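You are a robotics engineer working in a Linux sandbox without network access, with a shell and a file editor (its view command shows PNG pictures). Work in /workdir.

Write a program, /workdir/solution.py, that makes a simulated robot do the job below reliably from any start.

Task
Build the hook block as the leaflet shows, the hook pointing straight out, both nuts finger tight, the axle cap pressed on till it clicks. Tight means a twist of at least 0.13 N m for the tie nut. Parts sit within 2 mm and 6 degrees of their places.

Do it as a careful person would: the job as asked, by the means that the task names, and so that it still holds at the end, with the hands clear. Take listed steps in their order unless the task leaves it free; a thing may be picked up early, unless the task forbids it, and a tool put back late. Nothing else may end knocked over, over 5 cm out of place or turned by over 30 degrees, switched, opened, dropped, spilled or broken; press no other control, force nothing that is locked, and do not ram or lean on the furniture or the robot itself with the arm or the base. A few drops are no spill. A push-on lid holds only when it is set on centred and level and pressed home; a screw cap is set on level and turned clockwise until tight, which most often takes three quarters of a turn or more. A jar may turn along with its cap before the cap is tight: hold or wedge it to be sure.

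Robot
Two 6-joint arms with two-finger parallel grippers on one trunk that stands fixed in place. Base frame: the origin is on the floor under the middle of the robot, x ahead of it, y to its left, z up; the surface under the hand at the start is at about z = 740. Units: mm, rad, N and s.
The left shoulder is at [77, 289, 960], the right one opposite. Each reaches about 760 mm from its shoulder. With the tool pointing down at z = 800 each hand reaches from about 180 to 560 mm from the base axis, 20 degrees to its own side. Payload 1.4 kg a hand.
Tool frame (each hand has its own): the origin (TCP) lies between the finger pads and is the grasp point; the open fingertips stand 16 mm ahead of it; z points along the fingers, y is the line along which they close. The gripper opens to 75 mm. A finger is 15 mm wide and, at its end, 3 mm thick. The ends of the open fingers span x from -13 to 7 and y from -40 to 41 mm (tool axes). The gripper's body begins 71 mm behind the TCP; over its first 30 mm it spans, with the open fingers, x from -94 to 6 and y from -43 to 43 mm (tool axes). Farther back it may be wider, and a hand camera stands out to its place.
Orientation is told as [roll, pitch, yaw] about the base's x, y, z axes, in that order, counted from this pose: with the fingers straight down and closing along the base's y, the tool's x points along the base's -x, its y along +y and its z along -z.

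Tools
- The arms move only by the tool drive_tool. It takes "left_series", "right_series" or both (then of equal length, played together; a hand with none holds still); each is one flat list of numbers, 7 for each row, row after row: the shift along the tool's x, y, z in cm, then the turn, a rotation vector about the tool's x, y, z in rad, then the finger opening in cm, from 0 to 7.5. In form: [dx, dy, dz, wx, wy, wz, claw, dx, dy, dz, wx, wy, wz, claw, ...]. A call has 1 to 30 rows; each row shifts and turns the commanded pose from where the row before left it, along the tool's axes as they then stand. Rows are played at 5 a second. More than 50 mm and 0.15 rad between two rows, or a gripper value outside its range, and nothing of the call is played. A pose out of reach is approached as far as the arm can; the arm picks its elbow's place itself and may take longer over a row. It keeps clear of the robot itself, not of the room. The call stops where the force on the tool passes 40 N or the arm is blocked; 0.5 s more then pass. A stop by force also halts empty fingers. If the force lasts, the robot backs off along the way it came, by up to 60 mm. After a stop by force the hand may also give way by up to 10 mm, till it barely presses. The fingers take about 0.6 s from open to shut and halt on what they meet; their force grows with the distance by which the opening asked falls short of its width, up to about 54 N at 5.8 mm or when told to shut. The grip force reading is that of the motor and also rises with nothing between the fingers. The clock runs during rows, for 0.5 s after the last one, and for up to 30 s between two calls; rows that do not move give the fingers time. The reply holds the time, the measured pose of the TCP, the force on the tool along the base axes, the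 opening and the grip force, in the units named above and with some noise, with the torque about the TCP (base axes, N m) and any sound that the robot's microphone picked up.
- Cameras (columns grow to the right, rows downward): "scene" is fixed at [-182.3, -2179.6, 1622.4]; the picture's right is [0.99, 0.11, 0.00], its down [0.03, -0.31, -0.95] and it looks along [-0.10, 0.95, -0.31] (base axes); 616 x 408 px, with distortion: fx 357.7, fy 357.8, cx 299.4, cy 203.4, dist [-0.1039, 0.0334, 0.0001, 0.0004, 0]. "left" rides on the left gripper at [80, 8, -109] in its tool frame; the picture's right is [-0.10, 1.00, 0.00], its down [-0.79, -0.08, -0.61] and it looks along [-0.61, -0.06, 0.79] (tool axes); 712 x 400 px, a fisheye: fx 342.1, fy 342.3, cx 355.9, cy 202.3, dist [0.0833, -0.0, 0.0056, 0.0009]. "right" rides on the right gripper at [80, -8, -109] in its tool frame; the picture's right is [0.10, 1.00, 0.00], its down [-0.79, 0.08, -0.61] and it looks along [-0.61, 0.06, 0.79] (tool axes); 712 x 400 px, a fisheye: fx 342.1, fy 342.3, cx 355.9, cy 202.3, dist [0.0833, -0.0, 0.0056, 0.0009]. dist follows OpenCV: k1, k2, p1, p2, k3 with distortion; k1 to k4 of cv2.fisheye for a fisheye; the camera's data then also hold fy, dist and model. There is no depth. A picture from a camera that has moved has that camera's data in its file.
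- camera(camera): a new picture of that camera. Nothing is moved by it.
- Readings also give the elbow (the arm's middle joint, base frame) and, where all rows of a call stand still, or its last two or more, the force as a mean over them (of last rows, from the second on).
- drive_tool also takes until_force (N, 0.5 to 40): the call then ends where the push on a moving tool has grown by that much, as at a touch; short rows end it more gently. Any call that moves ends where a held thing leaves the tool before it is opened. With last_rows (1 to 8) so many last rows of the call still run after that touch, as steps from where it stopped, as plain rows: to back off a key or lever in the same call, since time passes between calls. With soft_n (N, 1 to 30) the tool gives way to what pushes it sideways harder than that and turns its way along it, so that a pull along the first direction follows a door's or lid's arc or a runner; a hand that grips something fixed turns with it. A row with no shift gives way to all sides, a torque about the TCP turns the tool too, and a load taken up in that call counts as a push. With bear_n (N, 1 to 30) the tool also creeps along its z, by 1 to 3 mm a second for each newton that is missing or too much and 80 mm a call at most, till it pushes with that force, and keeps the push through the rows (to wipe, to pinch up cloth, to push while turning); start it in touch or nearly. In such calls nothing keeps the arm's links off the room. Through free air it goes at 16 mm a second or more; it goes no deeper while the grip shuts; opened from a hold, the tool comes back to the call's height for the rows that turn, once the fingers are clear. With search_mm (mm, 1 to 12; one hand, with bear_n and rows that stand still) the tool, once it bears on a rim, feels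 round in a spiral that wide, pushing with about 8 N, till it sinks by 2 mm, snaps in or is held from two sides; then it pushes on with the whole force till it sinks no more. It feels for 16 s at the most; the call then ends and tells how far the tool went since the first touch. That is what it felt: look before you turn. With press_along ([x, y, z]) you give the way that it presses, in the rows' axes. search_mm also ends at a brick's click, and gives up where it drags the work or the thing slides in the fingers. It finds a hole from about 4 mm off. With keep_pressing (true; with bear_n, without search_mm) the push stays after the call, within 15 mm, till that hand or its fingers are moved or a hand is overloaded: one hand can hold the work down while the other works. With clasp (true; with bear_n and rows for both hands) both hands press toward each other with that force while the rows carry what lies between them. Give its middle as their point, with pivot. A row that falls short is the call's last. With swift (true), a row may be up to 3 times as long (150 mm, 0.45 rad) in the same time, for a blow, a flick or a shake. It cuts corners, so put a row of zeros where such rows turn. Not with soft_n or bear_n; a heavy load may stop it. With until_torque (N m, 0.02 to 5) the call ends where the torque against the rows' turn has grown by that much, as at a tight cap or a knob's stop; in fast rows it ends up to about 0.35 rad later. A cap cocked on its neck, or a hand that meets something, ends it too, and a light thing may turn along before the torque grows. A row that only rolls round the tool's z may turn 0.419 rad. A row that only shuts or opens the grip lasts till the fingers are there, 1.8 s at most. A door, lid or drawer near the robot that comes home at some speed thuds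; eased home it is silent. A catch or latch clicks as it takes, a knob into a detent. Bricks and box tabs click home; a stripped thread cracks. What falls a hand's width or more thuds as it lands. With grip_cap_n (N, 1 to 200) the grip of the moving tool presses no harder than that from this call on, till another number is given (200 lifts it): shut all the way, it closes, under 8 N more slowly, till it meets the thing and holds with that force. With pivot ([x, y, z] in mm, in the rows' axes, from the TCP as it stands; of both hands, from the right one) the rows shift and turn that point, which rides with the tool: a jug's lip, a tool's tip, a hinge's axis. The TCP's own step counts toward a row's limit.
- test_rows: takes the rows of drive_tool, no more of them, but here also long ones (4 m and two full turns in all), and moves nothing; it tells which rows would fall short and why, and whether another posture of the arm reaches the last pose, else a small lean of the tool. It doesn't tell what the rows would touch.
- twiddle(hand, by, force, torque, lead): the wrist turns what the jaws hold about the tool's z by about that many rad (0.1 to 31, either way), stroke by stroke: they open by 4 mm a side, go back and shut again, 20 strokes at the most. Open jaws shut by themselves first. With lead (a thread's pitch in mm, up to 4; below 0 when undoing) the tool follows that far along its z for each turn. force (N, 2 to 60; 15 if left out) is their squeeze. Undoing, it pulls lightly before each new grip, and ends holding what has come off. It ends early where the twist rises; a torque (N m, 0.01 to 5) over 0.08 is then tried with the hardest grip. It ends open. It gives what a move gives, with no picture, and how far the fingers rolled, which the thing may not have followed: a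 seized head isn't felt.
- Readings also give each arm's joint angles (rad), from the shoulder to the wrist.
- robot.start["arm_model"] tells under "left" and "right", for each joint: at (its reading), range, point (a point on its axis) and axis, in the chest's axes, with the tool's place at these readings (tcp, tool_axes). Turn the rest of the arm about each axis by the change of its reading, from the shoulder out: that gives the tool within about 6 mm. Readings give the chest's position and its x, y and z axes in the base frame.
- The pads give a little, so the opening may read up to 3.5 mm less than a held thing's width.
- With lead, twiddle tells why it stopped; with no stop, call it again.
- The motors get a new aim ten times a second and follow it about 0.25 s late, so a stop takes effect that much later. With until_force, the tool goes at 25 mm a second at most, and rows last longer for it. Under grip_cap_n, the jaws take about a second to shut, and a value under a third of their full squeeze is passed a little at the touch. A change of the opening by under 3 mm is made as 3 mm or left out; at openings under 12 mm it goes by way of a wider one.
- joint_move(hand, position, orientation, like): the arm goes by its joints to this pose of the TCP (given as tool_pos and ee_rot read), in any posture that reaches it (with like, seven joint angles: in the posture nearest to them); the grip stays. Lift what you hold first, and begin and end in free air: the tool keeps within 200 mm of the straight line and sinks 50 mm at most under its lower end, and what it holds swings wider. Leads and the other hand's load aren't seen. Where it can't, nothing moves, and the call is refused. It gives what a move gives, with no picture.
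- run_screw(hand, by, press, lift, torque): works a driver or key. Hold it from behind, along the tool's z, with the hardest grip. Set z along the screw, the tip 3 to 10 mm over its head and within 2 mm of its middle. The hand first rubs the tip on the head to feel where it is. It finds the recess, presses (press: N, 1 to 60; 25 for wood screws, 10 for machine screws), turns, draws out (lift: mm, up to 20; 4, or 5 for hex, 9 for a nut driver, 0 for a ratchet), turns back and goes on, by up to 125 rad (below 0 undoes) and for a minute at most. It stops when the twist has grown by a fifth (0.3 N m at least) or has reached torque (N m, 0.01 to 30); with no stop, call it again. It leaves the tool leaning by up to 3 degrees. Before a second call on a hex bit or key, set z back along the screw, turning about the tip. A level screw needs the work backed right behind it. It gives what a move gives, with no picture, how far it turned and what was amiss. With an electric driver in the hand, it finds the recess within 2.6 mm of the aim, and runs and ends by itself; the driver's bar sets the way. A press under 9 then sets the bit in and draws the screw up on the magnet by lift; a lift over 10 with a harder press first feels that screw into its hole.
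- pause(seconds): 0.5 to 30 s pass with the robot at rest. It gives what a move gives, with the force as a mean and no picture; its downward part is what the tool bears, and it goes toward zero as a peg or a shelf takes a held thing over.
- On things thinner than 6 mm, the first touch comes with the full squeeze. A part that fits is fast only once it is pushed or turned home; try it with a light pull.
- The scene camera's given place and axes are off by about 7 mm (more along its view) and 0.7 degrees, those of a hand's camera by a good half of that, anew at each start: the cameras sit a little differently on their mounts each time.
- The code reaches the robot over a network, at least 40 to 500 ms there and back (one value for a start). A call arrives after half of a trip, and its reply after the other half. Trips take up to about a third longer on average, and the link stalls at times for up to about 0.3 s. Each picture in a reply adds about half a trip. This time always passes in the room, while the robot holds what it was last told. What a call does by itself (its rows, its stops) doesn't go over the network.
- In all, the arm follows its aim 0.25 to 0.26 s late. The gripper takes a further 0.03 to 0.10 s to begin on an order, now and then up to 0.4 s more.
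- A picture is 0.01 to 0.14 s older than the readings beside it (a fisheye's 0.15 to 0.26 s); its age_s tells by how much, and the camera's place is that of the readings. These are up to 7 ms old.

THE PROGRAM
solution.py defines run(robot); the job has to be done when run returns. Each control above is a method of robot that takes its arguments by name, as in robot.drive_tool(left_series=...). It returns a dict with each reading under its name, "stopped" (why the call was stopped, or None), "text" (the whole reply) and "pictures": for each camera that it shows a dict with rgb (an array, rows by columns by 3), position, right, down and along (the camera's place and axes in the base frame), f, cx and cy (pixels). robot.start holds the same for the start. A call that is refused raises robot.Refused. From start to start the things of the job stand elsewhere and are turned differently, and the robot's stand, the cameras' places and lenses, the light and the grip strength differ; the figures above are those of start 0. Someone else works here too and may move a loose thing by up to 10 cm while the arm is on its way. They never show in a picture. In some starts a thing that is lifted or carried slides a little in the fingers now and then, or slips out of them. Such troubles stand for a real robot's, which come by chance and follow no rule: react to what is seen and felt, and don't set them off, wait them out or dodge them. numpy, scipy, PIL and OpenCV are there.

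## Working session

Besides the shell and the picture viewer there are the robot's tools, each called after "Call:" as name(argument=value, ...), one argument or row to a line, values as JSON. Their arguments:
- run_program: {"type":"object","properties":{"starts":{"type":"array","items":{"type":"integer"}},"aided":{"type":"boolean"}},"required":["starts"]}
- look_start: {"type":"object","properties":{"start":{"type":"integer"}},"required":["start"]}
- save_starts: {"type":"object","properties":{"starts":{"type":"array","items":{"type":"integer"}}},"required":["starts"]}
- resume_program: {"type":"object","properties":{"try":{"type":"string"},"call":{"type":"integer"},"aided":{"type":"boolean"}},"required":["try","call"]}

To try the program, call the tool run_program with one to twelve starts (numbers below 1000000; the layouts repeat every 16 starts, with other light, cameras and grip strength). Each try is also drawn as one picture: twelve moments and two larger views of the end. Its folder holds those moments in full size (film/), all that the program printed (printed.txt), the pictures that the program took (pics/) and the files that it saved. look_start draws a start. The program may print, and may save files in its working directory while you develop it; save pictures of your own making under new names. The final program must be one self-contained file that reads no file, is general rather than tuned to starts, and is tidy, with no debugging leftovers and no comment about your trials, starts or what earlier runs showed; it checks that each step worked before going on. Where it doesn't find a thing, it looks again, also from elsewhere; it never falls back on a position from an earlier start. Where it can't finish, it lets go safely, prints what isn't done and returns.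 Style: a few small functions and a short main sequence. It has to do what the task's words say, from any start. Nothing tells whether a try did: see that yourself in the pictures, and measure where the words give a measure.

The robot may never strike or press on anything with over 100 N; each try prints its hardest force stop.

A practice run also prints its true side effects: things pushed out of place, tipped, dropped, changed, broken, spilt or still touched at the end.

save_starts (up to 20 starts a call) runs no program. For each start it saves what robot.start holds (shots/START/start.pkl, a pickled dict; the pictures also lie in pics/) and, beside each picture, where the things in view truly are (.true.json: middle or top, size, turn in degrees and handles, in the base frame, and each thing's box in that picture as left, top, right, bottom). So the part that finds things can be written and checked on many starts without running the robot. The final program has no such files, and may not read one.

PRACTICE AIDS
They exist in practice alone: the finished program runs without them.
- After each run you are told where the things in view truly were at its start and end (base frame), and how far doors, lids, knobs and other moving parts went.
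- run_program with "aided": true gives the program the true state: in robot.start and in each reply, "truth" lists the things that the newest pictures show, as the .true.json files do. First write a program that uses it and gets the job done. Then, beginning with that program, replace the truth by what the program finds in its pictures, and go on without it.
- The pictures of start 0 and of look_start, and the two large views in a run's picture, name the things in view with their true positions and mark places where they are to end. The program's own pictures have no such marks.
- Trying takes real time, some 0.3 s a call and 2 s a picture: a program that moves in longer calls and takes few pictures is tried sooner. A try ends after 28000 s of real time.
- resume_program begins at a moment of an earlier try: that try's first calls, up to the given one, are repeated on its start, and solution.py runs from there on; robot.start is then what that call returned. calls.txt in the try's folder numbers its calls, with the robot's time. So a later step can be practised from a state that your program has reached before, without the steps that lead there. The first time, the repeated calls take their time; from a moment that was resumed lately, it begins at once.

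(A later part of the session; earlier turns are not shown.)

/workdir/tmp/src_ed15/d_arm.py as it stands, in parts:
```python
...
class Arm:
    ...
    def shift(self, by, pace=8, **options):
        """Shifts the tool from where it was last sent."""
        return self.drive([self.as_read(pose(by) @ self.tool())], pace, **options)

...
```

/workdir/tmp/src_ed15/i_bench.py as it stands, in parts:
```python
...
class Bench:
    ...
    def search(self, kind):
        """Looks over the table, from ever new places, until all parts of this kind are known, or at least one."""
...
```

View /workdir/tmp/a.png

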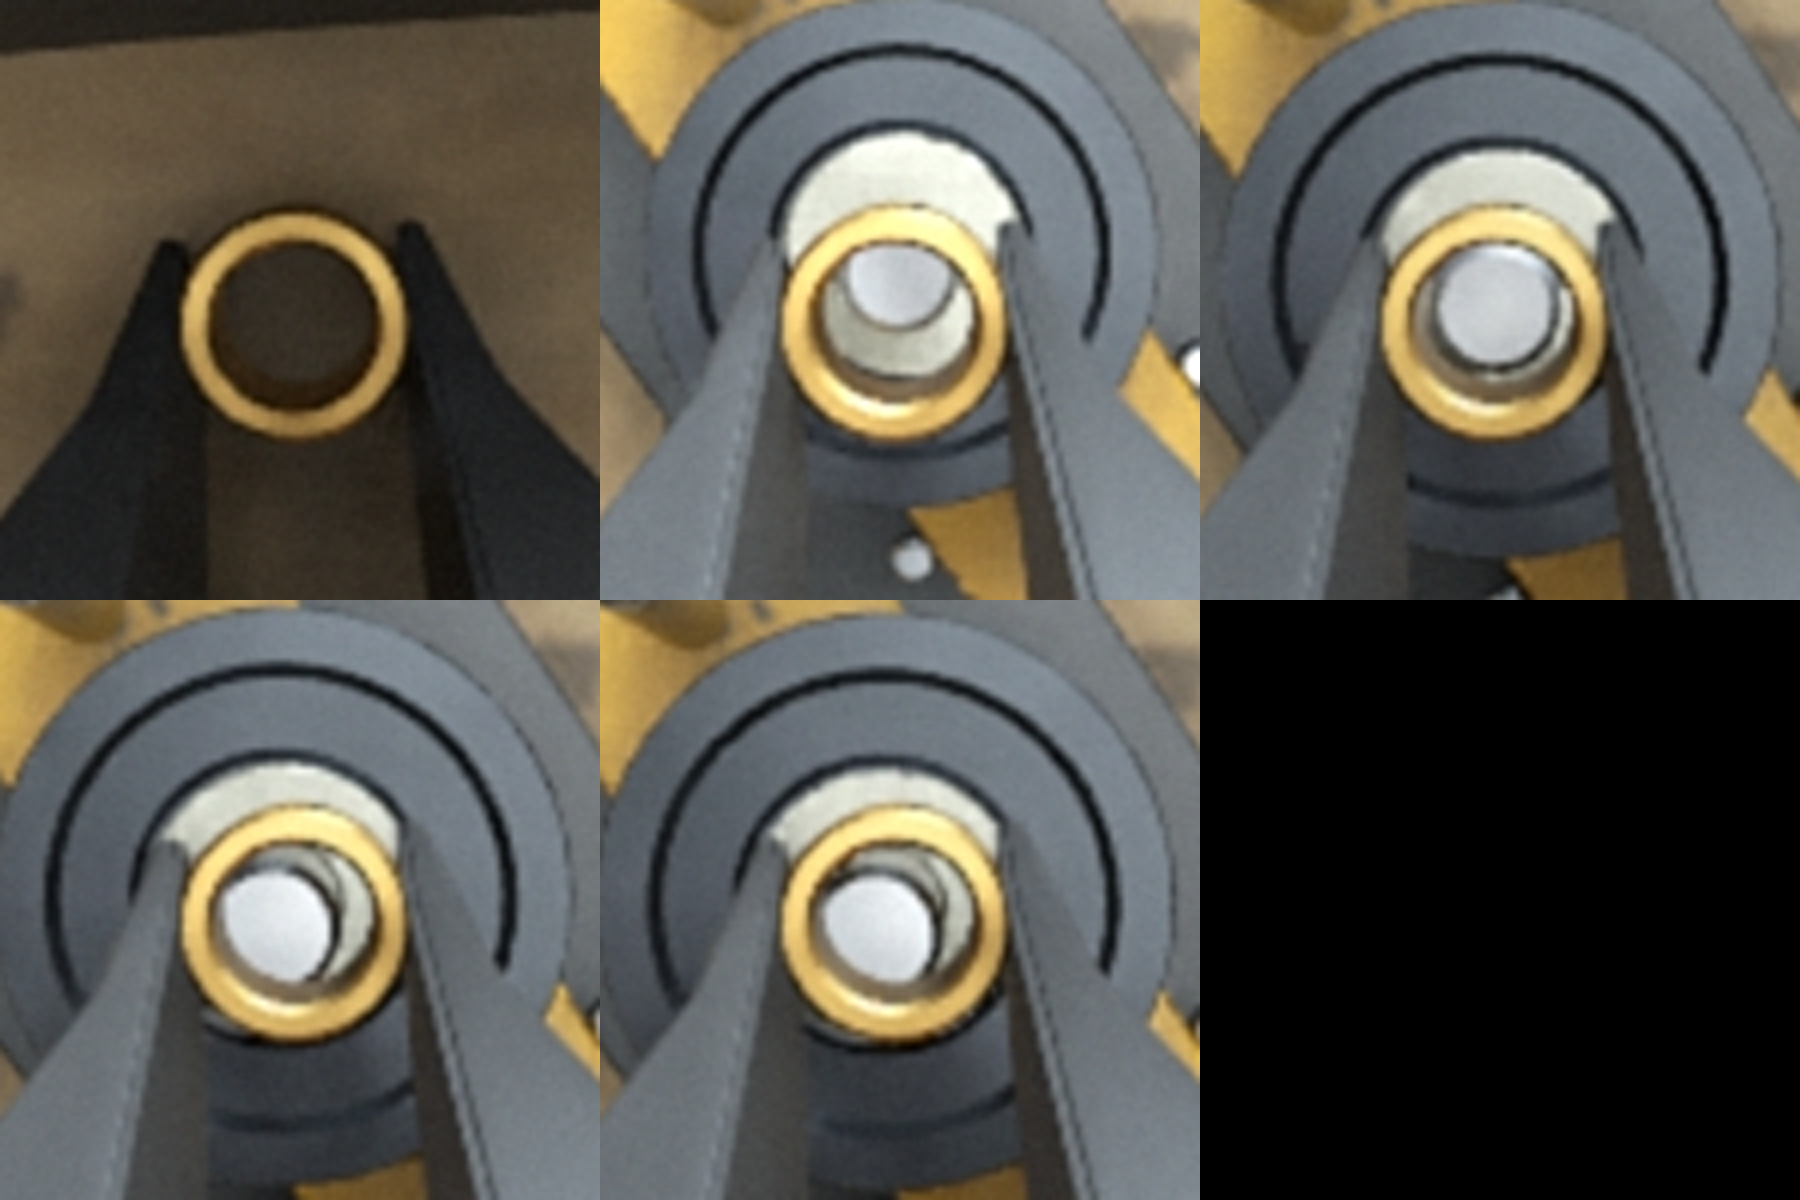

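```bash
cd /workdir && cat > tmp/d20.py <<'E'
import re,glob,sys,numpy as np,collections
np.set_printoptions(linewidth=200,suppress=True,precision=1)
Y={0:24,1:24,2:24,3:24,4:24,5:24,6:24,7:-30,8:78,9:None,10:0,11:-30,12:78,13:24}
D=collections.defaultdict(list)
num=lambda s:np.array([float(v) for v in s.split()])
for f in sorted(glob.glob('runs/04[1-8]_start*/trace.txt')):
    L=open(f).read().split('\n'); k=None
    for i,l in enumerate(L):
        if l.startswith('STEP'): k=int(l.split()[1]); kind=l.split()[2]
        if l.startswith(' plan') and 'tilts' in l: tilt=l.split('tilts')[1].split()[1]; goal=num(re.search(r'goal \[(.*?)\]',l)[1])
        if l.startswith('  watch') and L[i-1].startswith('  shift[') and L[i-2].startswith('  stir') :
            at=num(re.search(r' at \[(.*?)\]',l)[1]); te=re.search(r'true-est \[(.*?)\]',l); te=num(te[1]) if te else np.full(3,np.nan)
            nxt=L[i+1].split()[0] if L[i+1] else ''
            ok=nxt.startswith('shift')
            y=Y[k] if Y[k] is not None else goal[1]
            D[kind].append((f[5:-10],k,ok,np.hypot(at[0],at[1]-y),at[2],te,tilt,L[i-2].split()[0]))
for kind,R in D.items():
    good=[r for r in R if r[2]]
    o=np.array([r[3] for r in good]); z=np.array([r[4] for r in good]); tz=np.array([r[5][2] for r in good])
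    print(kind,len(good),'of',len(R),'offset pct',np.percentile(o,[50,90,97,100]),'z',np.percentile(z,[0,10,50,90,100]),'true-est z',np.nanpercentile(tz,[0,3,10,50,90,97,100]))
    for r in R:
        if not r[2] or r[3]>2 or abs(r[5][2])>2.5: print('    ',r[0],r[1],'IN' if r[2] else 'no','off %.1f z %.1f'%r[3:5],r[5],r[6],r[7])
E
python3 tmp/d20.py
```

```text
washer 169 of 230 offset pct [0.4 1.1 1.6 3. ] z [63.2 66.1 67.5 68.6 69.3] true-est z [-1.3 -0.8 -0.4  0.3  1.3  2.   3.3]
     041_start48 3 no off 2.4 z 74.5 [ 0.8 -0.9 -0. ] 0.40 stir0.7
     041_start48 3 no off 3.2 z 74.2 [ 0.2 -1.2 -0.7] 0.40 stir1.3
     041_start51 0 no off 3.3 z 75.1 [ 3.2 -0.4 -0.6] 0.75 stir0.7
     041_start51 0 no off 5.1 z 75.2 [ 3.7 -0.5 -0.7] 0.75 stir1.3
     041_start51 0 no off 4.4 z 74.9 [ 2.9  0.2 -0.4] 0.75 stir0.7
     041_start51 0 no off 6.7 z 75.0 [ 2.7  0.2 -0.5] 0.75 stir1.3
     041_start51 0 no off 3.5 z 75.0 [ 3.2 -0.1 -0.5] 0.75 stir0.7
     041_start51 0 no off 5.5 z 75.1 [ 3.4  0.  -0.6] 0.75 stir1.3
     041_start51 0 no off 5.9 z 75.1 [ 3.4 -0.4 -0.6] 0.75 stir0.7
     041_start51 3 no off 1.5 z 69.6 [ 0.5 -1.4 -1.1] 0.60 stir0.7
     041_start51 6 no off 0.2 z 72.2 [-0.2 -0.9  0.3] 0.60 stir0.7
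     041_start55 0 no off 0.3 z 71.3 [-0.8  4.2  3.2] 0.40 stir0.7
     041_start55 0 no off 0.9 z 71.3 [-0.5  3.8  3.2] 0.40 stir1.3
     041_start58 0 no off 1.0 z 71.4 [0.  2.1 3.1] 0.20 stir0.7
     041_start58 0 no off 1.2 z 71.4 [-0.2  2.2  3.1] 0.20 stir1.3
     041_start61 0 no off 1.4 z 70.8 [-1.8  3.8  3.7] 0.40 stir0.7
     041_start61 0 no off 2.2 z 70.5 [-2.2  3.9  4. ] 0.40 stir1.3
     041_start62 6 no off 1.1 z 71.3 [0.1 1.8 0.2] 0.75 stir0.7
     041_start62 6 no off 1.3 z 71.9 [ 0.   1.9 -0.3] 0.75 stir1.3
     042_start65 0 IN off 2.1 z 69.1 [0.3 2.1 1.4] 0.60 stir0.7
     042_start66 6 no off 0.2 z 72.8 [-0.1 -0.8 -0.3] 0.60 stir0.7
     042_start66 6 no off 0.3 z 72.1 [ 0.1 -0.3 -0.6] 0.60 stir1.3
     042_start66 6 no off 10.1 z 74.9 [ 1.9 -3.  -0.4] 0.60 stir0.7
     042_start66 6 no off 4.5 z 75.6 [ 0.9 -2.9 -1.1] 0.60 stir0.7
     042_start66 6 no off 6.2 z 75.1 [ 1.7 -3.5 -0.6] 0.60 stir1.3
     042_start66 6 no off 7.6 z 75.2 [ 0.9 -3.6 -0.7] 0.60 stir0.7
     042_start67 6 no off 0.5 z 72.7 [ 0.3 -0.4 -0.2] 0.60 stir0.7
     042_start69 0 no off 0.2 z 71.7 [-0.9 -3.2  2.8] 0.40 stir0.7
     042_start69 0 no off 1.1 z 71.4 [-0.4 -3.9  3.1] 0.40 stir1.3
     042_start70 3 no off 0.3 z 77.2 [ 0.2 -2.8 -2.7] 0.20 stir0.7
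     042_start70 3 no off 0.4 z 77.0 [ 0.2 -2.6 -2.5] 0.20 stir1.3
     042_start70 3 no off 2.7 z 74.0 [-0.1  0.5  0.5] 0.20 stir0.7
     042_start70 3 no off 2.6 z 74.0 [-0.1  0.5  0.5] 0.20 stir1.3
     042_start71 0 no off 0.3 z 71.2 [-0.9  4.3  3.3] 0.40 stir0.7
     042_start71 0 no off 1.2 z 70.4 [-0.5  3.9  3.1] 0.40 stir1.3
     043_start71 3 no off 0.3 z 71.3 [-0.1  4.3  3.2] 0.40 stir0.7
     043_start71 3 no off 0.9 z 71.1 [-0.6  3.6  3.4] 0.40 stir1.3
     043_start78 6 no off 5.2 z 74.9 [ 0.2  0.6 -0.4] 0.75 stir0.7
     043_start78 6 no off 6.1 z 74.9 [ 0.3  1.2 -0.4] 0.75 stir0.7
     043_start78 6 no off 0.4 z 72.9 [-0.3  0.9 -0.4] 0.75 stir0.7
     043_start83 0 no off 2.9 z 74.6 [ 0.9 -0.1 -0.1] 0.60 stir0.7
     043_start83 0 no off 5.4 z 74.7 [ 0.6  0.1 -0.2] 0.60 stir1.3
     043_start83 3 no off 0.5 z 72.9 [-0.4 -1.3 -0.4] 0.60 stir0.7
     043_start83 6 no off 6.2 z 75.2 [ 0.7 -0.9 -0.7] 0.60 stir0.7
     043_start83 6 no off 5.4 z 75.2 [ 0.7 -0.7 -0.7] 0.60 stir0.7
     047_start125 0 no off 0.4 z 69.9 [0.3 3.1 3.6] 0.20 stir0.7
     047_start125 0 IN off 3.0 z 66.2 [0.2 2.7 3.3] 0.20 stir1.3
     047_start141 0 no off 1.1 z 70.7 [-0.1  2.1  2.8] 0.20 stir0.7
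     047_start141 0 no off 1.0 z 70.9 [0.1 2.4 2.6] 0.20 stir1.3
     047_start147 0 no off 0.0 z 69.4 [ 0.  -0.1  0.1] 0.60 stir0.7
     047_start147 3 no off 0.1 z 72.4 [ 0.  -0.1  0.1] 0.60 stir0.7
     047_start173 0 no off 0.6 z 71.6 [-0.4  2.4  2.9] 0.20 stir0.7
     047_start173 0 no off 1.1 z 71.6 [-0.1  2.   2.9] 0.20 stir1.3
     047_start77 0 no off 1.2 z 71.9 [0.8 2.2 2.6] 0.20 stir0.7
     047_start77 0 no off 1.3 z 71.3 [0.7 2.2 2.2] 0.20 stir1.3
     048_start205 0 no off 0.3 z 71.4 [-0.2  2.1  3.1] 0.20 stir0.7
     048_start205 0 no off 1.2 z 71.1 [0.1 2.8 3.4] 0.20 stir1.3
     048_start209 3 no off 0.6 z 69.5 [-0.4 -0.4  1. ] 0.00 stir0.7
     048_start212 3 no off 2.1 z 69.7 [ 0.4 -1.8 -1.2] 0.40 stir0.7
     048_start212 3 IN off 2.2 z 67.8 [ 0.6 -1.9 -1.3] 0.40 stir1.3
     048_start215 3 IN off 2.8 z 67.8 [-0.3  2.8  2.7] 0.40 stir0.7
     048_start253 0 no off 1.2 z 71.6 [-0.2  2.2  2.9] 0.20 stir0.7
     048_start253 0 no off 1.4 z 71.6 [0.7 2.5 2.9] 0.20 stir1.3
     048_start253 0 no off 2.6 z 72.6 [-1.2 -0.7  1.9] 0.20 stir0.7
     048_start253 0 no off 2.4 z 72.9 [-1.  -0.6  1.6] 0.20 stir1.3
bush 113 of 134 offset pct [0.4 0.7 1.  1.4] z [64.8 65.9 67.2 68.4 69.3] true-est z [-1.4 -1.  -0.4  0.4  1.2  1.8  4.9]
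     041_start51 4 no off 0.6 z 69.8 [-0.3 -0.5 -0.8] 0.25 stir0.7
     041_start56 4 no off 1.3 z 73.4 [ 1.1 -0.  -0.4] 0.92 stir0.7
     041_start56 4 no off 1.8 z 73.1 [ 0.6 -0.  -1.1] 0.92 stir1.3
     041_start56 4 no off 1.7 z 73.9 [ 1.4  0.5 -0.9] 0.92 stir0.7
     041_start56 4 no off 2.0 z 73.4 [ 1.  -0.1 -1.4] 0.92 stir1.3
     041_start56 4 no off 0.5 z 72.2 [ 2.1  0.5 -1.2] 0.92 stir0.7
     041_start56 4 no off 0.5 z 72.2 [ 1.2  0.5 -1.2] 0.92 stir1.3
     041_start56 4 no off 7.4 z 74.9 [ 3.6  0.  -0.9] 0.92 stir0.7
     041_start60 4 no off 0.4 z 69.6 [-0.2 -0.4  1.4] 0.00 stir0.7
     042_start72 4 no off 0.2 z 72.6 [ 1.  -0.2  0.4] 0.92 stir0.7
     042_start72 4 no off 0.2 z 72.2 [ 1.9 -0.8  0.8] 0.92 stir1.3
     042_start72 4 no off 6.9 z 74.3 [ 3.7 -0.9 -0.3] 0.92 stir0.7
     042_start72 4 no off 1.2 z 73.1 [ 3.2 -0.4 -0.1] 0.92 stir0.7
     042_start72 4 no off 1.6 z 72.7 [ 3.7 -0.8  0.3] 0.92 stir1.3
     042_start72 4 no off 7.2 z 74.4 [ 5.4 -0.8 -0.4] 0.92 stir0.7
     043_start71 4 no off 0.1 z 70.7 [-0.2 -0.   0.3] 0.00 stir0.7
     047_start140 4 no off 0.2 z 70.2 [ 0.2 -0.2  0.8] 0.50 stir0.7
     047_start145 4 no off 0.7 z 69.4 [-0.5 -1.3  1.6] 0.50 stir0.7
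     047_start173 4 no off 0.6 z 69.4 [-0.4  0.4  0.6] 0.25 stir0.7
     048_start209 4 IN off 0.3 z 67.1 [-1.  -0.3  4.9] 0.50 stir0.7
     048_start221 1 no off 0.6 z 70.1 [-0.1  0.6  0.9] 0.00 stir0.7
     048_start225 4 no off 0.3 z 70.7 [-0.   0.3  1.3] 0.50 stir0.7
sheave 109 of 114 offset pct [0.8 1.6 2.  3.2] z [64.6 65.8 67.2 68.5 69.3] true-est z [-1.2 -1.1 -0.9 -0.3  0.3  0.4  0.6]
     041_start50 5 no off 0.6 z 69.5 [ 0.5 -0.2 -0.5] 0.40 stir0.7
     042_start64 5 no off 1.0 z 70.1 [-0.5  0.  -0.1] 0.20 stir0.7
     042_start67 2 no off 2.0 z 69.5 [-0.1 -0.4  0.5] 0.55 stir0.7
     042_start67 2 IN off 2.2 z 66.6 [ 0.1 -0.2  0.4] 0.55 stir1.3
     043_start72 5 IN off 3.2 z 68.5 [-0.   0.5 -0.5] 0.20 stir0.7
     047_start140 2 no off 1.7 z 69.5 [ 0.5 -0.2  0.5] 0.00 stir0.7
     047_start147 2 no off 0.2 z 69.5 [ 0.2 -0.1 -0.5] 0.40 stir0.7
     048_start212 2 IN off 2.1 z 68.8 [ 0.1 -0.  -0.8] 0.20 stir0.7
     048_start221 2 IN off 2.1 z 69.0 [-0.2 -0.3 -1. ] 0.00 stir0.7
spacer 100 of 113 offset pct [0.4 1.  1.3 2.2] z [73.5 75.1 76.2 77.3 77.9] true-est z [-1.7 -1.6 -1.   0.5  1.7  2.7  3.4]
     041_start51 7 no off 0.8 z 80.9 [ 0.6 -0.2  0.1] 0.92 stir0.7
     041_start52 7 no off 0.8 z 78.5 [-0.  -0.2  0.5] 0.00 stir0.7
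     041_start62 8 no off 3.7 z 84.3 [ 1.3 -2.  -1.3] 0.65 stir0.7
     041_start62 8 no off 1.9 z 77.6 [ 1.7 -1.7 -1.6] 0.65 stir0.7
     041_start62 8 no off 4.0 z 84.6 [ 1.5 -1.9 -1.6] 0.65 stir0.7
     041_start62 8 no off 1.5 z 78.0 [ 1.4 -1.7 -1. ] 0.65 stir0.7
     042_start64 8 IN off 0.5 z 76.2 [-0.2  0.4  2.8] 0.25 stir0.7
     042_start67 8 no off 4.0 z 81.8 [-0.8 -1.2  0.2] 0.92 stir0.7
     042_start67 8 IN off 2.2 z 73.6 [-0.6  0.  -0.6] 0.92 stir1.3
     043_start72 7 IN off 0.3 z 76.1 [-0.8  1.3  2.9] 0.25 stir0.7
     043_start77 7 IN off 0.7 z 76.6 [ 0.7 -0.1  3.4] 0.25 stir0.7
     043_start83 8 no off 4.8 z 83.5 [ 0.2  0.8 -0.5] 0.75 stir0.7
     043_start83 8 no off 6.3 z 83.7 [0.4 0.7 0.4] 0.75 stir1.3
     043_start83 8 no off 5.7 z 83.8 [-0.1  0.7 -0.8] 0.75 stir0.7
     047_start147 8 no off 6.1 z 83.6 [ 0.1  0.2 -0.6] 0.75 stir0.7
     048_start215 7 IN off 0.8 z 76.3 [-0.5  0.5  2.7] 0.00 stir0.7
     048_start215 8 no off 0.3 z 78.6 [ 0.3 -0.4  1.4] 0.25 stir0.7
     048_start253 7 no off 0.5 z 78.9 [ 0.1 -0.6 -0.9] 0.00 stir0.7
crosshead 55 of 57 offset pct [0.4 0.7 1.  1.4] z [ 8.1  8.9  9.5 10.3 10.6] true-est z [-1.  -0.8 -0.6 -0.1  0.3  0.7  1.8]
     041_start61 9 no off 10.9 z 21.8 [-0.3 -4.6  2.9] 0.60 stir0.7
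     042_start65 9 no off 0.8 z 12.4 [ 0.6 -0.9  0.5] 0.25 stir0.7
nut 103 of 128 offset pct [0.4 0.9 1.3 1.9] z [75.  75.6 76.4 77.7 78.3] true-est z [-2.2 -1.  -0.5  0.2  1.   1.5  5. ]
     041_start51 12 no off 4.5 z 83.5 [ 1.6  3.2 -0.5] 0.60 stir0.7
     041_start51 12 no off 6.9 z 83.4 [ 1.8  2.7 -0.4] 0.60 stir1.3
     041_start51 12 no off 6.1 z 83.4 [ 1.9  2.8 -0.4] 0.60 stir0.7
     041_start51 12 no off 3.8 z 83.6 [ 2.   3.  -0.6] 0.60 stir0.7
     041_start51 12 no off 6.5 z 83.6 [ 2.   2.3 -0.5] 0.60 stir1.3
     041_start51 12 no off 6.5 z 83.4 [ 1.8  2.2 -0.4] 0.60 stir0.7
     043_start72 11 no off 0.3 z 78.8 [-0.1 -0.3  1.2] 0.00 stir0.7
     043_start77 11 no off 2.2 z 84.0 [ 1.4  2.6 -1. ] 0.20 stir0.7
     043_start77 11 no off 3.1 z 83.6 [ 1.   1.8 -1.6] 0.20 stir1.3
     047_start141 11 no off 2.9 z 81.6 [0.5 0.8 1.4] 0.40 stir0.7
     047_start141 11 no off 4.8 z 80.7 [-0.  -0.5  1.3] 0.40 stir1.3
     047_start141 11 no off 3.4 z 83.0 [ 1.6  2.7 -2. ] 0.40 stir0.7
     047_start141 11 no off 4.6 z 83.8 [ 1.7  1.3 -2.8] 0.40 stir1.3
     047_start141 11 no off 1.5 z 78.9 [ 0.4 -0.3 -0.9] 0.40 stir0.7
     047_start141 11 no off 1.2 z 79.1 [ 0.3  0.1 -1.1] 0.40 stir1.3
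     047_start141 11 no off 3.9 z 86.3 [ 2.5  3.6 -6.3] 0.40 stir0.7
     047_start141 11 no off 5.9 z 85.3 [ 2.2  2.8 -7.3] 0.40 stir1.3
     047_start145 12 no off 0.4 z 78.4 [-0.2 -0.6  0.6] 0.65 stir0.7
     047_start149 12 no off 7.3 z 83.6 [ 2.3  2.7 -0.6] 0.75 stir0.7
     047_start149 12 no off 7.5 z 83.7 [ 2.1  3.5 -0.7] 0.75 stir0.7
     047_start149 12 no off 5.7 z 83.9 [1.9 3.3 0.1] 0.75 stir0.7
     047_start149 12 no off 7.8 z 83.8 [ 2.1  3.1 -0.8] 0.75 stir0.7
     047_start157 11 no off 2.4 z 82.3 [-0.1  0.9  0.7] 0.40 stir0.7
     047_start157 11 no off 4.7 z 81.2 [-0.6  0.1  0.8] 0.40 stir1.3
     047_start157 11 no off 0.6 z 80.1 [ 0.8  1.6 -0.1] 0.40 stir0.7
     048_start209 12 IN off 0.7 z 77.0 [1.6 0.3 5. ] 0.65 stir0.7
axle 47 of 47 offset pct [0.5 0.8 1.1 1.1] z [66.9 67.4 67.9 68.8 69.1] true-est z [-1.  -0.8 -0.5  0.5  1.1  1.2  1.2]
drilled 48 of 181 offset pct [0.5 1.1 1.5 1.7] z [72.9 74.7 76.4 77.7 78.2] true-est z [-1.4 -1.2 -0.7 -0.3  0.5  0.7  0.8]
     042_start66 10 no off 3.9 z 84.4 [ 0.3 -4.4 -1.4] 0.60 stir0.7
     042_start66 10 no off 6.5 z 83.9 [ 0.5 -5.  -0.9] 0.60 stir1.3
     042_start66 10 no off 5.9 z 84.8 [ 1.  -3.4 -1.8] 0.60 stir0.7
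     042_start66 10 no off 5.3 z 84.5 [ 0.3 -4.3 -1.5] 0.60 stir0.7
     043_start67 10 no off 1.0 z 85.2 [-1.   3.2 -2.2] 0.40 stir0.7
     043_start67 10 no off 1.0 z 85.0 [-1.1  3.7 -2. ] 0.40 stir1.3
     043_start77 10 no off 1.7 z 84.1 [ 4.9  0.3 -1.1] 0.40 stir0.7
     043_start77 10 no off 2.5 z 83.6 [ 5.4 -0.3 -0.6] 0.40 stir1.3
     043_start77 10 no off 1.6 z 84.3 [ 5.3 -0.8 -1.3] 0.40 stir0.7
     043_start77 10 no off 1.6 z 83.5 [ 5.2 -1.1 -0.5] 0.40 stir1.3
     043_start77 10 no off 1.1 z 85.8 [ 2.3 -1.1 -2.8] 0.40 stir0.7
     043_start77 10 no off 1.0 z 85.6 [ 2.2 -1.4 -2.6] 0.40 stir1.3
     043_start77 10 no off 1.4 z 85.3 [ 3.5 -4.2 -2.3] 0.40 stir0.7
     043_start77 10 no off 0.8 z 84.4 [ 3.2 -2.7 -1.4] 0.40 stir1.3
     043_start77 10 no off 1.6 z 85.0 [ 3.3  0.1 -2. ] 0.40 stir0.7
     043_start77 10 no off 2.0 z 84.0 [ 3.7 -0.1 -1. ] 0.40 stir1.3
     043_start77 10 no off 1.4 z 85.2 [ 2.4 -1.2 -2.2] 0.40 stir0.7
     043_start77 10 no off 2.0 z 85.0 [ 2.2 -1.7 -2. ] 0.40 stir1.3
     043_start77 10 no off 3.4 z 82.9 [ 2.7 -2.8  0.1] 0.40 stir0.7
     043_start77 10 no off 2.7 z 82.5 [ 3.4 -3.6  0.5] 0.40 stir1.3
     043_start77 10 no off 2.7 z 84.5 [ 3.  -2.4 -1.5] 0.40 stir0.7
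     043_start77 10 no off 2.8 z 84.3 [ 2.8 -2.4 -1.3] 0.40 stir1.3
     047_start125 10 no off 1.1 z 84.5 [ 8.5 -0.  -1.5] 0.40 stir0.7
     047_start125 10 no off 1.4 z 84.1 [ 8.8 -0.4 -1.1] 0.40 stir1.3
     047_start125 10 no off 1.8 z 83.2 [ 6.9 -1.4 -0.2] 0.40 stir0.7
     047_start125 10 no off 2.0 z 82.6 [ 8.3 -1.9  0.4] 0.40 stir1.3
     047_start125 10 no off 1.3 z 83.6 [ 8.9 -1.7 -0.6] 0.40 stir0.7
     047_start125 10 no off 1.3 z 83.1 [ 9.  -1.9 -0.1] 0.40 stir1.3
     047_start125 10 no off 2.4 z 83.1 [ 9.1 -2.1 -0.1] 0.40 stir0.7
     047_start125 10 no off 2.8 z 82.7 [ 9.5 -2.6  0.3] 0.40 stir1.3
     047_start125 10 no off 0.4 z 83.4 [ 6.7  0.3 -0.4] 0.40 stir0.7
     047_start125 10 no off 1.3 z 82.9 [ 7.5 -1.2  0.1] 0.40 stir1.3
     047_start125 10 no off 1.5 z 83.0 [ 8.3 -0.3 -0. ] 0.40 stir0.7
     047_start125 10 no off 2.6 z 82.8 [ 8.5 -1.5  0.2] 0.40 stir1.3
     047_start125 10 no off 0.9 z 82.8 [ 8.3 -1.4  0.2] 0.40 stir0.7
     047_start125 10 no off 1.1 z 82.6 [ 8.1 -1.6  0.4] 0.40 stir1.3
     047_start125 10 no off 2.1 z 85.3 [ 3.7 -0.1 -2.3] 0.40 stir0.7
     047_start125 10 no off 2.6 z 84.9 [ 3.9 -0.5 -1.9] 0.40 stir1.3
     047_start141 10 no off 0.1 z 83.9 [ 8.2  0.9 -0.9] 0.40 stir0.7
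     047_start141 10 no off 0.7 z 83.6 [ 8.5  0.4 -0.6] 0.40 stir1.3
     047_start141 10 no off 1.6 z 83.7 [ 8.8 -1.6 -0.7] 0.40 stir0.7
     047_start141 10 no off 1.8 z 83.2 [ 8.4 -1.7 -0.2] 0.40 stir1.3
     047_start141 10 no off 1.1 z 83.0 [ 8.2 -0.8 -0. ] 0.40 stir0.7
     047_start141 10 no off 1.5 z 82.5 [ 8.  -1.   0.5] 0.40 stir1.3
     047_start141 10 no off 3.0 z 83.3 [ 7.3 -0.9 -0.3] 0.40 stir0.7
     047_start141 10 no off 3.4 z 83.1 [ 7.7 -1.4 -0.1] 0.40 stir1.3
     047_start141 10 no off 0.9 z 84.3 [ 6.7  1.9 -1.3] 0.20 stir0.7
     047_start141 10 no off 0.9 z 83.9 [ 6.8  2.  -0.9] 0.20 stir1.3
     047_start141 10 no off 0.7 z 83.4 [ 8.6 -1.5 -0.4] 0.20 stir0.7
     047_start141 10 no off 0.7 z 83.0 [ 8.7 -1.6  0. ] 0.20 stir1.3
     047_start141 10 no off 1.3 z 84.0 [ 9. -0. -1.] 0.20 stir0.7
     047_start141 10 no off 1.3 z 83.8 [ 9.  -0.2 -0.8] 0.20 stir1.3
     047_start141 10 no off 2.3 z 83.3 [ 8.3 -0.5 -0.3] 0.20 stir0.7
     047_start141 10 no off 2.3 z 82.7 [ 8.9 -1.   0.3] 0.20 stir1.3
     047_start141 10 no off 1.3 z 83.6 [ 7.6 -1.2 -0.6] 0.40 stir0.7
     047_start141 10 no off 1.3 z 82.9 [ 7.6 -1.1  0.1] 0.40 stir1.3
     047_start141 10 no off 1.4 z 82.8 [ 7.3 -0.4  0.2] 0.40 stir0.7
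     047_start141 10 no off 2.2 z 82.4 [ 7.9 -1.   0.6] 0.40 stir1.3
     047_start141 10 no off 1.3 z 83.2 [ 8.  -1.2 -0.2] 0.40 stir0.7
     047_start141 10 no off 0.6 z 82.5 [ 8.4 -2.1  0.5] 0.40 stir1.3
     047_start141 10 no off 1.9 z 83.6 [ 8.1 -1.7 -0.6] 0.40 stir0.7
     047_start141 10 no off 2.7 z 83.0 [ 8.9 -1.7  0. ] 0.40 stir1.3
     047_start142 10 no off 1.5 z 82.7 [-0.1  2.   0.3] 0.20 stir0.7
     047_start142 10 no off 1.4 z 82.0 [-0.4  2.9  1. ] 0.20 stir1.3
     047_start147 10 no off 1.7 z 83.9 [ 0.5  2.2 -0.9] 0.00 stir0.7
     047_start147 10 no off 2.2 z 84.1 [ 0.4  1.6 -1.1] 0.00 stir1.3
     047_start149 10 no off 0.2 z 79.0 [-0.2  0.1  0. ] 0.20 stir0.7
     047_start157 10 no off 0.7 z 83.5 [ 7.4 -0.4 -0.5] 0.40 stir0.7
     047_start157 10 no off 1.2 z 83.1 [ 7.3 -0.9 -0.1] 0.40 stir1.3
     047_start157 10 no off 1.1 z 83.4 [ 6.6 -0.9 -0.4] 0.40 stir0.7
     047_start157 10 no off 1.5 z 82.9 [ 7.3 -1.5  0.1] 0.40 stir1.3
     047_start157 10 no off 0.7 z 83.5 [ 6.3 -0.7 -0.5] 0.40 stir0.7
     047_start157 10 no off 0.6 z 82.9 [ 6.8 -1.6  0.1] 0.40 stir1.3
     047_start157 10 no off 2.7 z 83.1 [ 7.5 -0.6 -0.1] 0.40 stir0.7
     047_start157 10 no off 3.7 z 82.4 [ 7.9 -1.6  0.6] 0.40 stir1.3
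     047_start157 10 no off 1.7 z 84.0 [ 5.7  1.5 -1. ] 0.20 stir0.7
     047_start157 10 no off 1.8 z 83.2 [ 5.7  1.7 -0.2] 0.20 stir1.3
     047_start157 10 no off 1.8 z 84.1 [10.8 -0.6 -1.1] 0.20 stir0.7
     047_start157 10 no off 2.1 z 83.5 [10.9 -0.9 -0.5] 0.20 stir1.3
     047_start157 10 no off 1.9 z 83.9 [ 9.1 -1.3 -0.9] 0.20 stir0.7
     047_start157 10 no off 2.4 z 83.4 [ 8.8 -1.   0.6] 0.20 stir1.3
     047_start157 10 no off 1.9 z 84.4 [ 8.5 -1.1 -0.4] 0.20 stir0.7
     047_start157 10 no off 1.9 z 83.8 [ 8.7 -1.2  0.2] 0.20 stir1.3
     047_start157 10 no off 1.6 z 83.6 [ 6.8 -0.5 -0.6] 0.40 stir0.7
     047_start157 10 no off 1.8 z 83.2 [ 6.8 -0.8 -0.2] 0.40 stir1.3
     047_start157 10 no off 1.8 z 83.1 [ 7.3 -1.5 -0.1] 0.40 stir0.7
     047_start157 10 no off 2.4 z 82.7 [ 7.7 -2.3  0.3] 0.40 stir1.3
     047_start157 10 no off 0.7 z 83.4 [ 6.5 -0.7 -0.4] 0.40 stir0.7
     047_start157 10 no off 0.6 z 82.8 [ 6.8 -1.4  0.2] 0.40 stir1.3
     047_start157 10 no off 2.7 z 83.2 [ 6.9 -1.6 -0.2] 0.40 stir0.7
     047_start157 10 no off 3.0 z 82.5 [ 7.2 -1.9  0.5] 0.40 stir1.3
     047_start173 10 no off 0.8 z 83.8 [ 7.1  0.2 -0.8] 0.40 stir0.7
     047_start173 10 no off 1.9 z 83.3 [ 8.6 -0.8 -0.3] 0.40 stir1.3
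     047_start173 10 no off 1.7 z 83.4 [ 7.8 -1.7 -0.4] 0.40 stir0.7
     047_start173 10 no off 2.2 z 83.2 [ 8.  -2.1 -0.2] 0.40 stir1.3
     047_start173 10 no off 0.8 z 83.4 [ 7.3 -0.9 -0.4] 0.40 stir0.7
     047_start173 10 no off 1.0 z 82.8 [ 7.6 -1.9  0.2] 0.40 stir1.3
     047_start173 10 no off 3.0 z 83.2 [ 6.2 -0.8 -0.2] 0.40 stir0.7
     047_start173 10 no off 3.1 z 82.6 [ 6.5 -1.1  0.4] 0.40 stir1.3
     047_start173 10 no off 1.7 z 84.4 [ 7.4  2.7 -1.4] 0.20 stir0.7
     047_start173 10 no off 1.3 z 83.9 [ 7.7  2.3 -0.9] 0.20 stir1.3
     047_start173 10 no off 1.5 z 83.9 [ 8.7 -2.5 -0.9] 0.20 stir0.7
     047_start173 10 no off 1.1 z 83.2 [ 8.4 -1.9 -0.2] 0.20 stir1.3
     047_start173 10 no off 1.0 z 83.7 [ 9.  -2.  -0.7] 0.20 stir0.7
     047_start173 10 no off 0.9 z 83.4 [ 9.2 -2.1 -0.4] 0.20 stir1.3
     047_start173 10 no off 2.8 z 83.8 [7.2 0.9 0.2] 0.20 stir0.7
     047_start173 10 no off 3.1 z 83.1 [7.4 0.4 0.9] 0.20 stir1.3
     047_start173 10 no off 1.1 z 83.1 [ 7.9 -1.  -0.1] 0.40 stir0.7
     047_start173 10 no off 1.8 z 82.8 [ 8.3 -1.8  0.2] 0.40 stir1.3
     047_start173 10 no off 1.5 z 83.2 [ 8.2 -2.4 -0.2] 0.40 stir0.7
     047_start173 10 no off 2.0 z 82.8 [ 8.4 -1.9  0.2] 0.40 stir1.3
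     047_start173 10 no off 1.3 z 82.9 [ 6.6 -0.8  0.1] 0.40 stir0.7
     047_start173 10 no off 0.7 z 82.6 [ 7.6 -1.3  0.4] 0.40 stir1.3
     047_start173 10 no off 2.5 z 83.8 [ 7.7 -0.1 -0.7] 0.40 stir0.7
     047_start173 10 no off 3.4 z 83.2 [ 8.5 -1.4 -0.2] 0.40 stir1.3
     047_start77 10 no off 0.7 z 84.5 [ 7.7  2.4 -1.5] 0.40 stir0.7
     047_start77 10 no off 2.1 z 84.0 [ 8.3  0.9 -1. ] 0.40 stir1.3
     047_start77 10 no off 2.9 z 83.7 [ 7.3 -1.7 -0.7] 0.40 stir0.7
     047_start77 10 no off 2.9 z 83.4 [ 7.4 -0.8 -0.4] 0.40 stir1.3
     047_start77 10 no off 1.7 z 85.7 [ 2.9 -0.6 -2.7] 0.40 stir0.7
     047_start77 10 no off 1.3 z 85.6 [ 3.  -1.3 -2.6] 0.40 stir1.3
     047_start77 10 no off 2.9 z 80.2 [ 9.1 -5.6  3.8] 0.40 stir0.7
     047_start77 10 no off 2.8 z 79.4 [ 9.1 -5.5  4.6] 0.40 stir1.3
     047_start77 10 no off 0.8 z 83.2 [ 6.4  0.4 -0.2] 0.40 stir0.7
     047_start77 10 no off 1.3 z 82.5 [ 6.8 -0.2  0.5] 0.40 stir1.3
     047_start77 10 no off 1.2 z 83.3 [ 7.9 -0.1 -0.3] 0.40 stir0.7
     047_start77 10 no off 2.2 z 83.0 [ 8.5 -1.1  0. ] 0.40 stir1.3
     047_start77 10 no off 0.1 z 83.1 [ 7.9 -0.  -0.1] 0.40 stir0.7
     047_start77 10 no off 0.5 z 82.8 [ 8.3 -0.4  0.2] 0.40 stir1.3
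     047_start77 10 no off 4.0 z 83.3 [ 8.9 -1.4 -0.3] 0.40 stir0.7
     047_start77 10 no off 3.9 z 82.7 [ 8.9 -1.3  0.3] 0.40 stir1.3
     048_start205 10 no off 1.4 z 84.2 [ 0.6  0.2 -1.2] 0.40 stir0.7
     048_start253 10 no off 0.8 z 78.5 [ 0.6 -0.6 -1.5] 0.40 stir0.7
```

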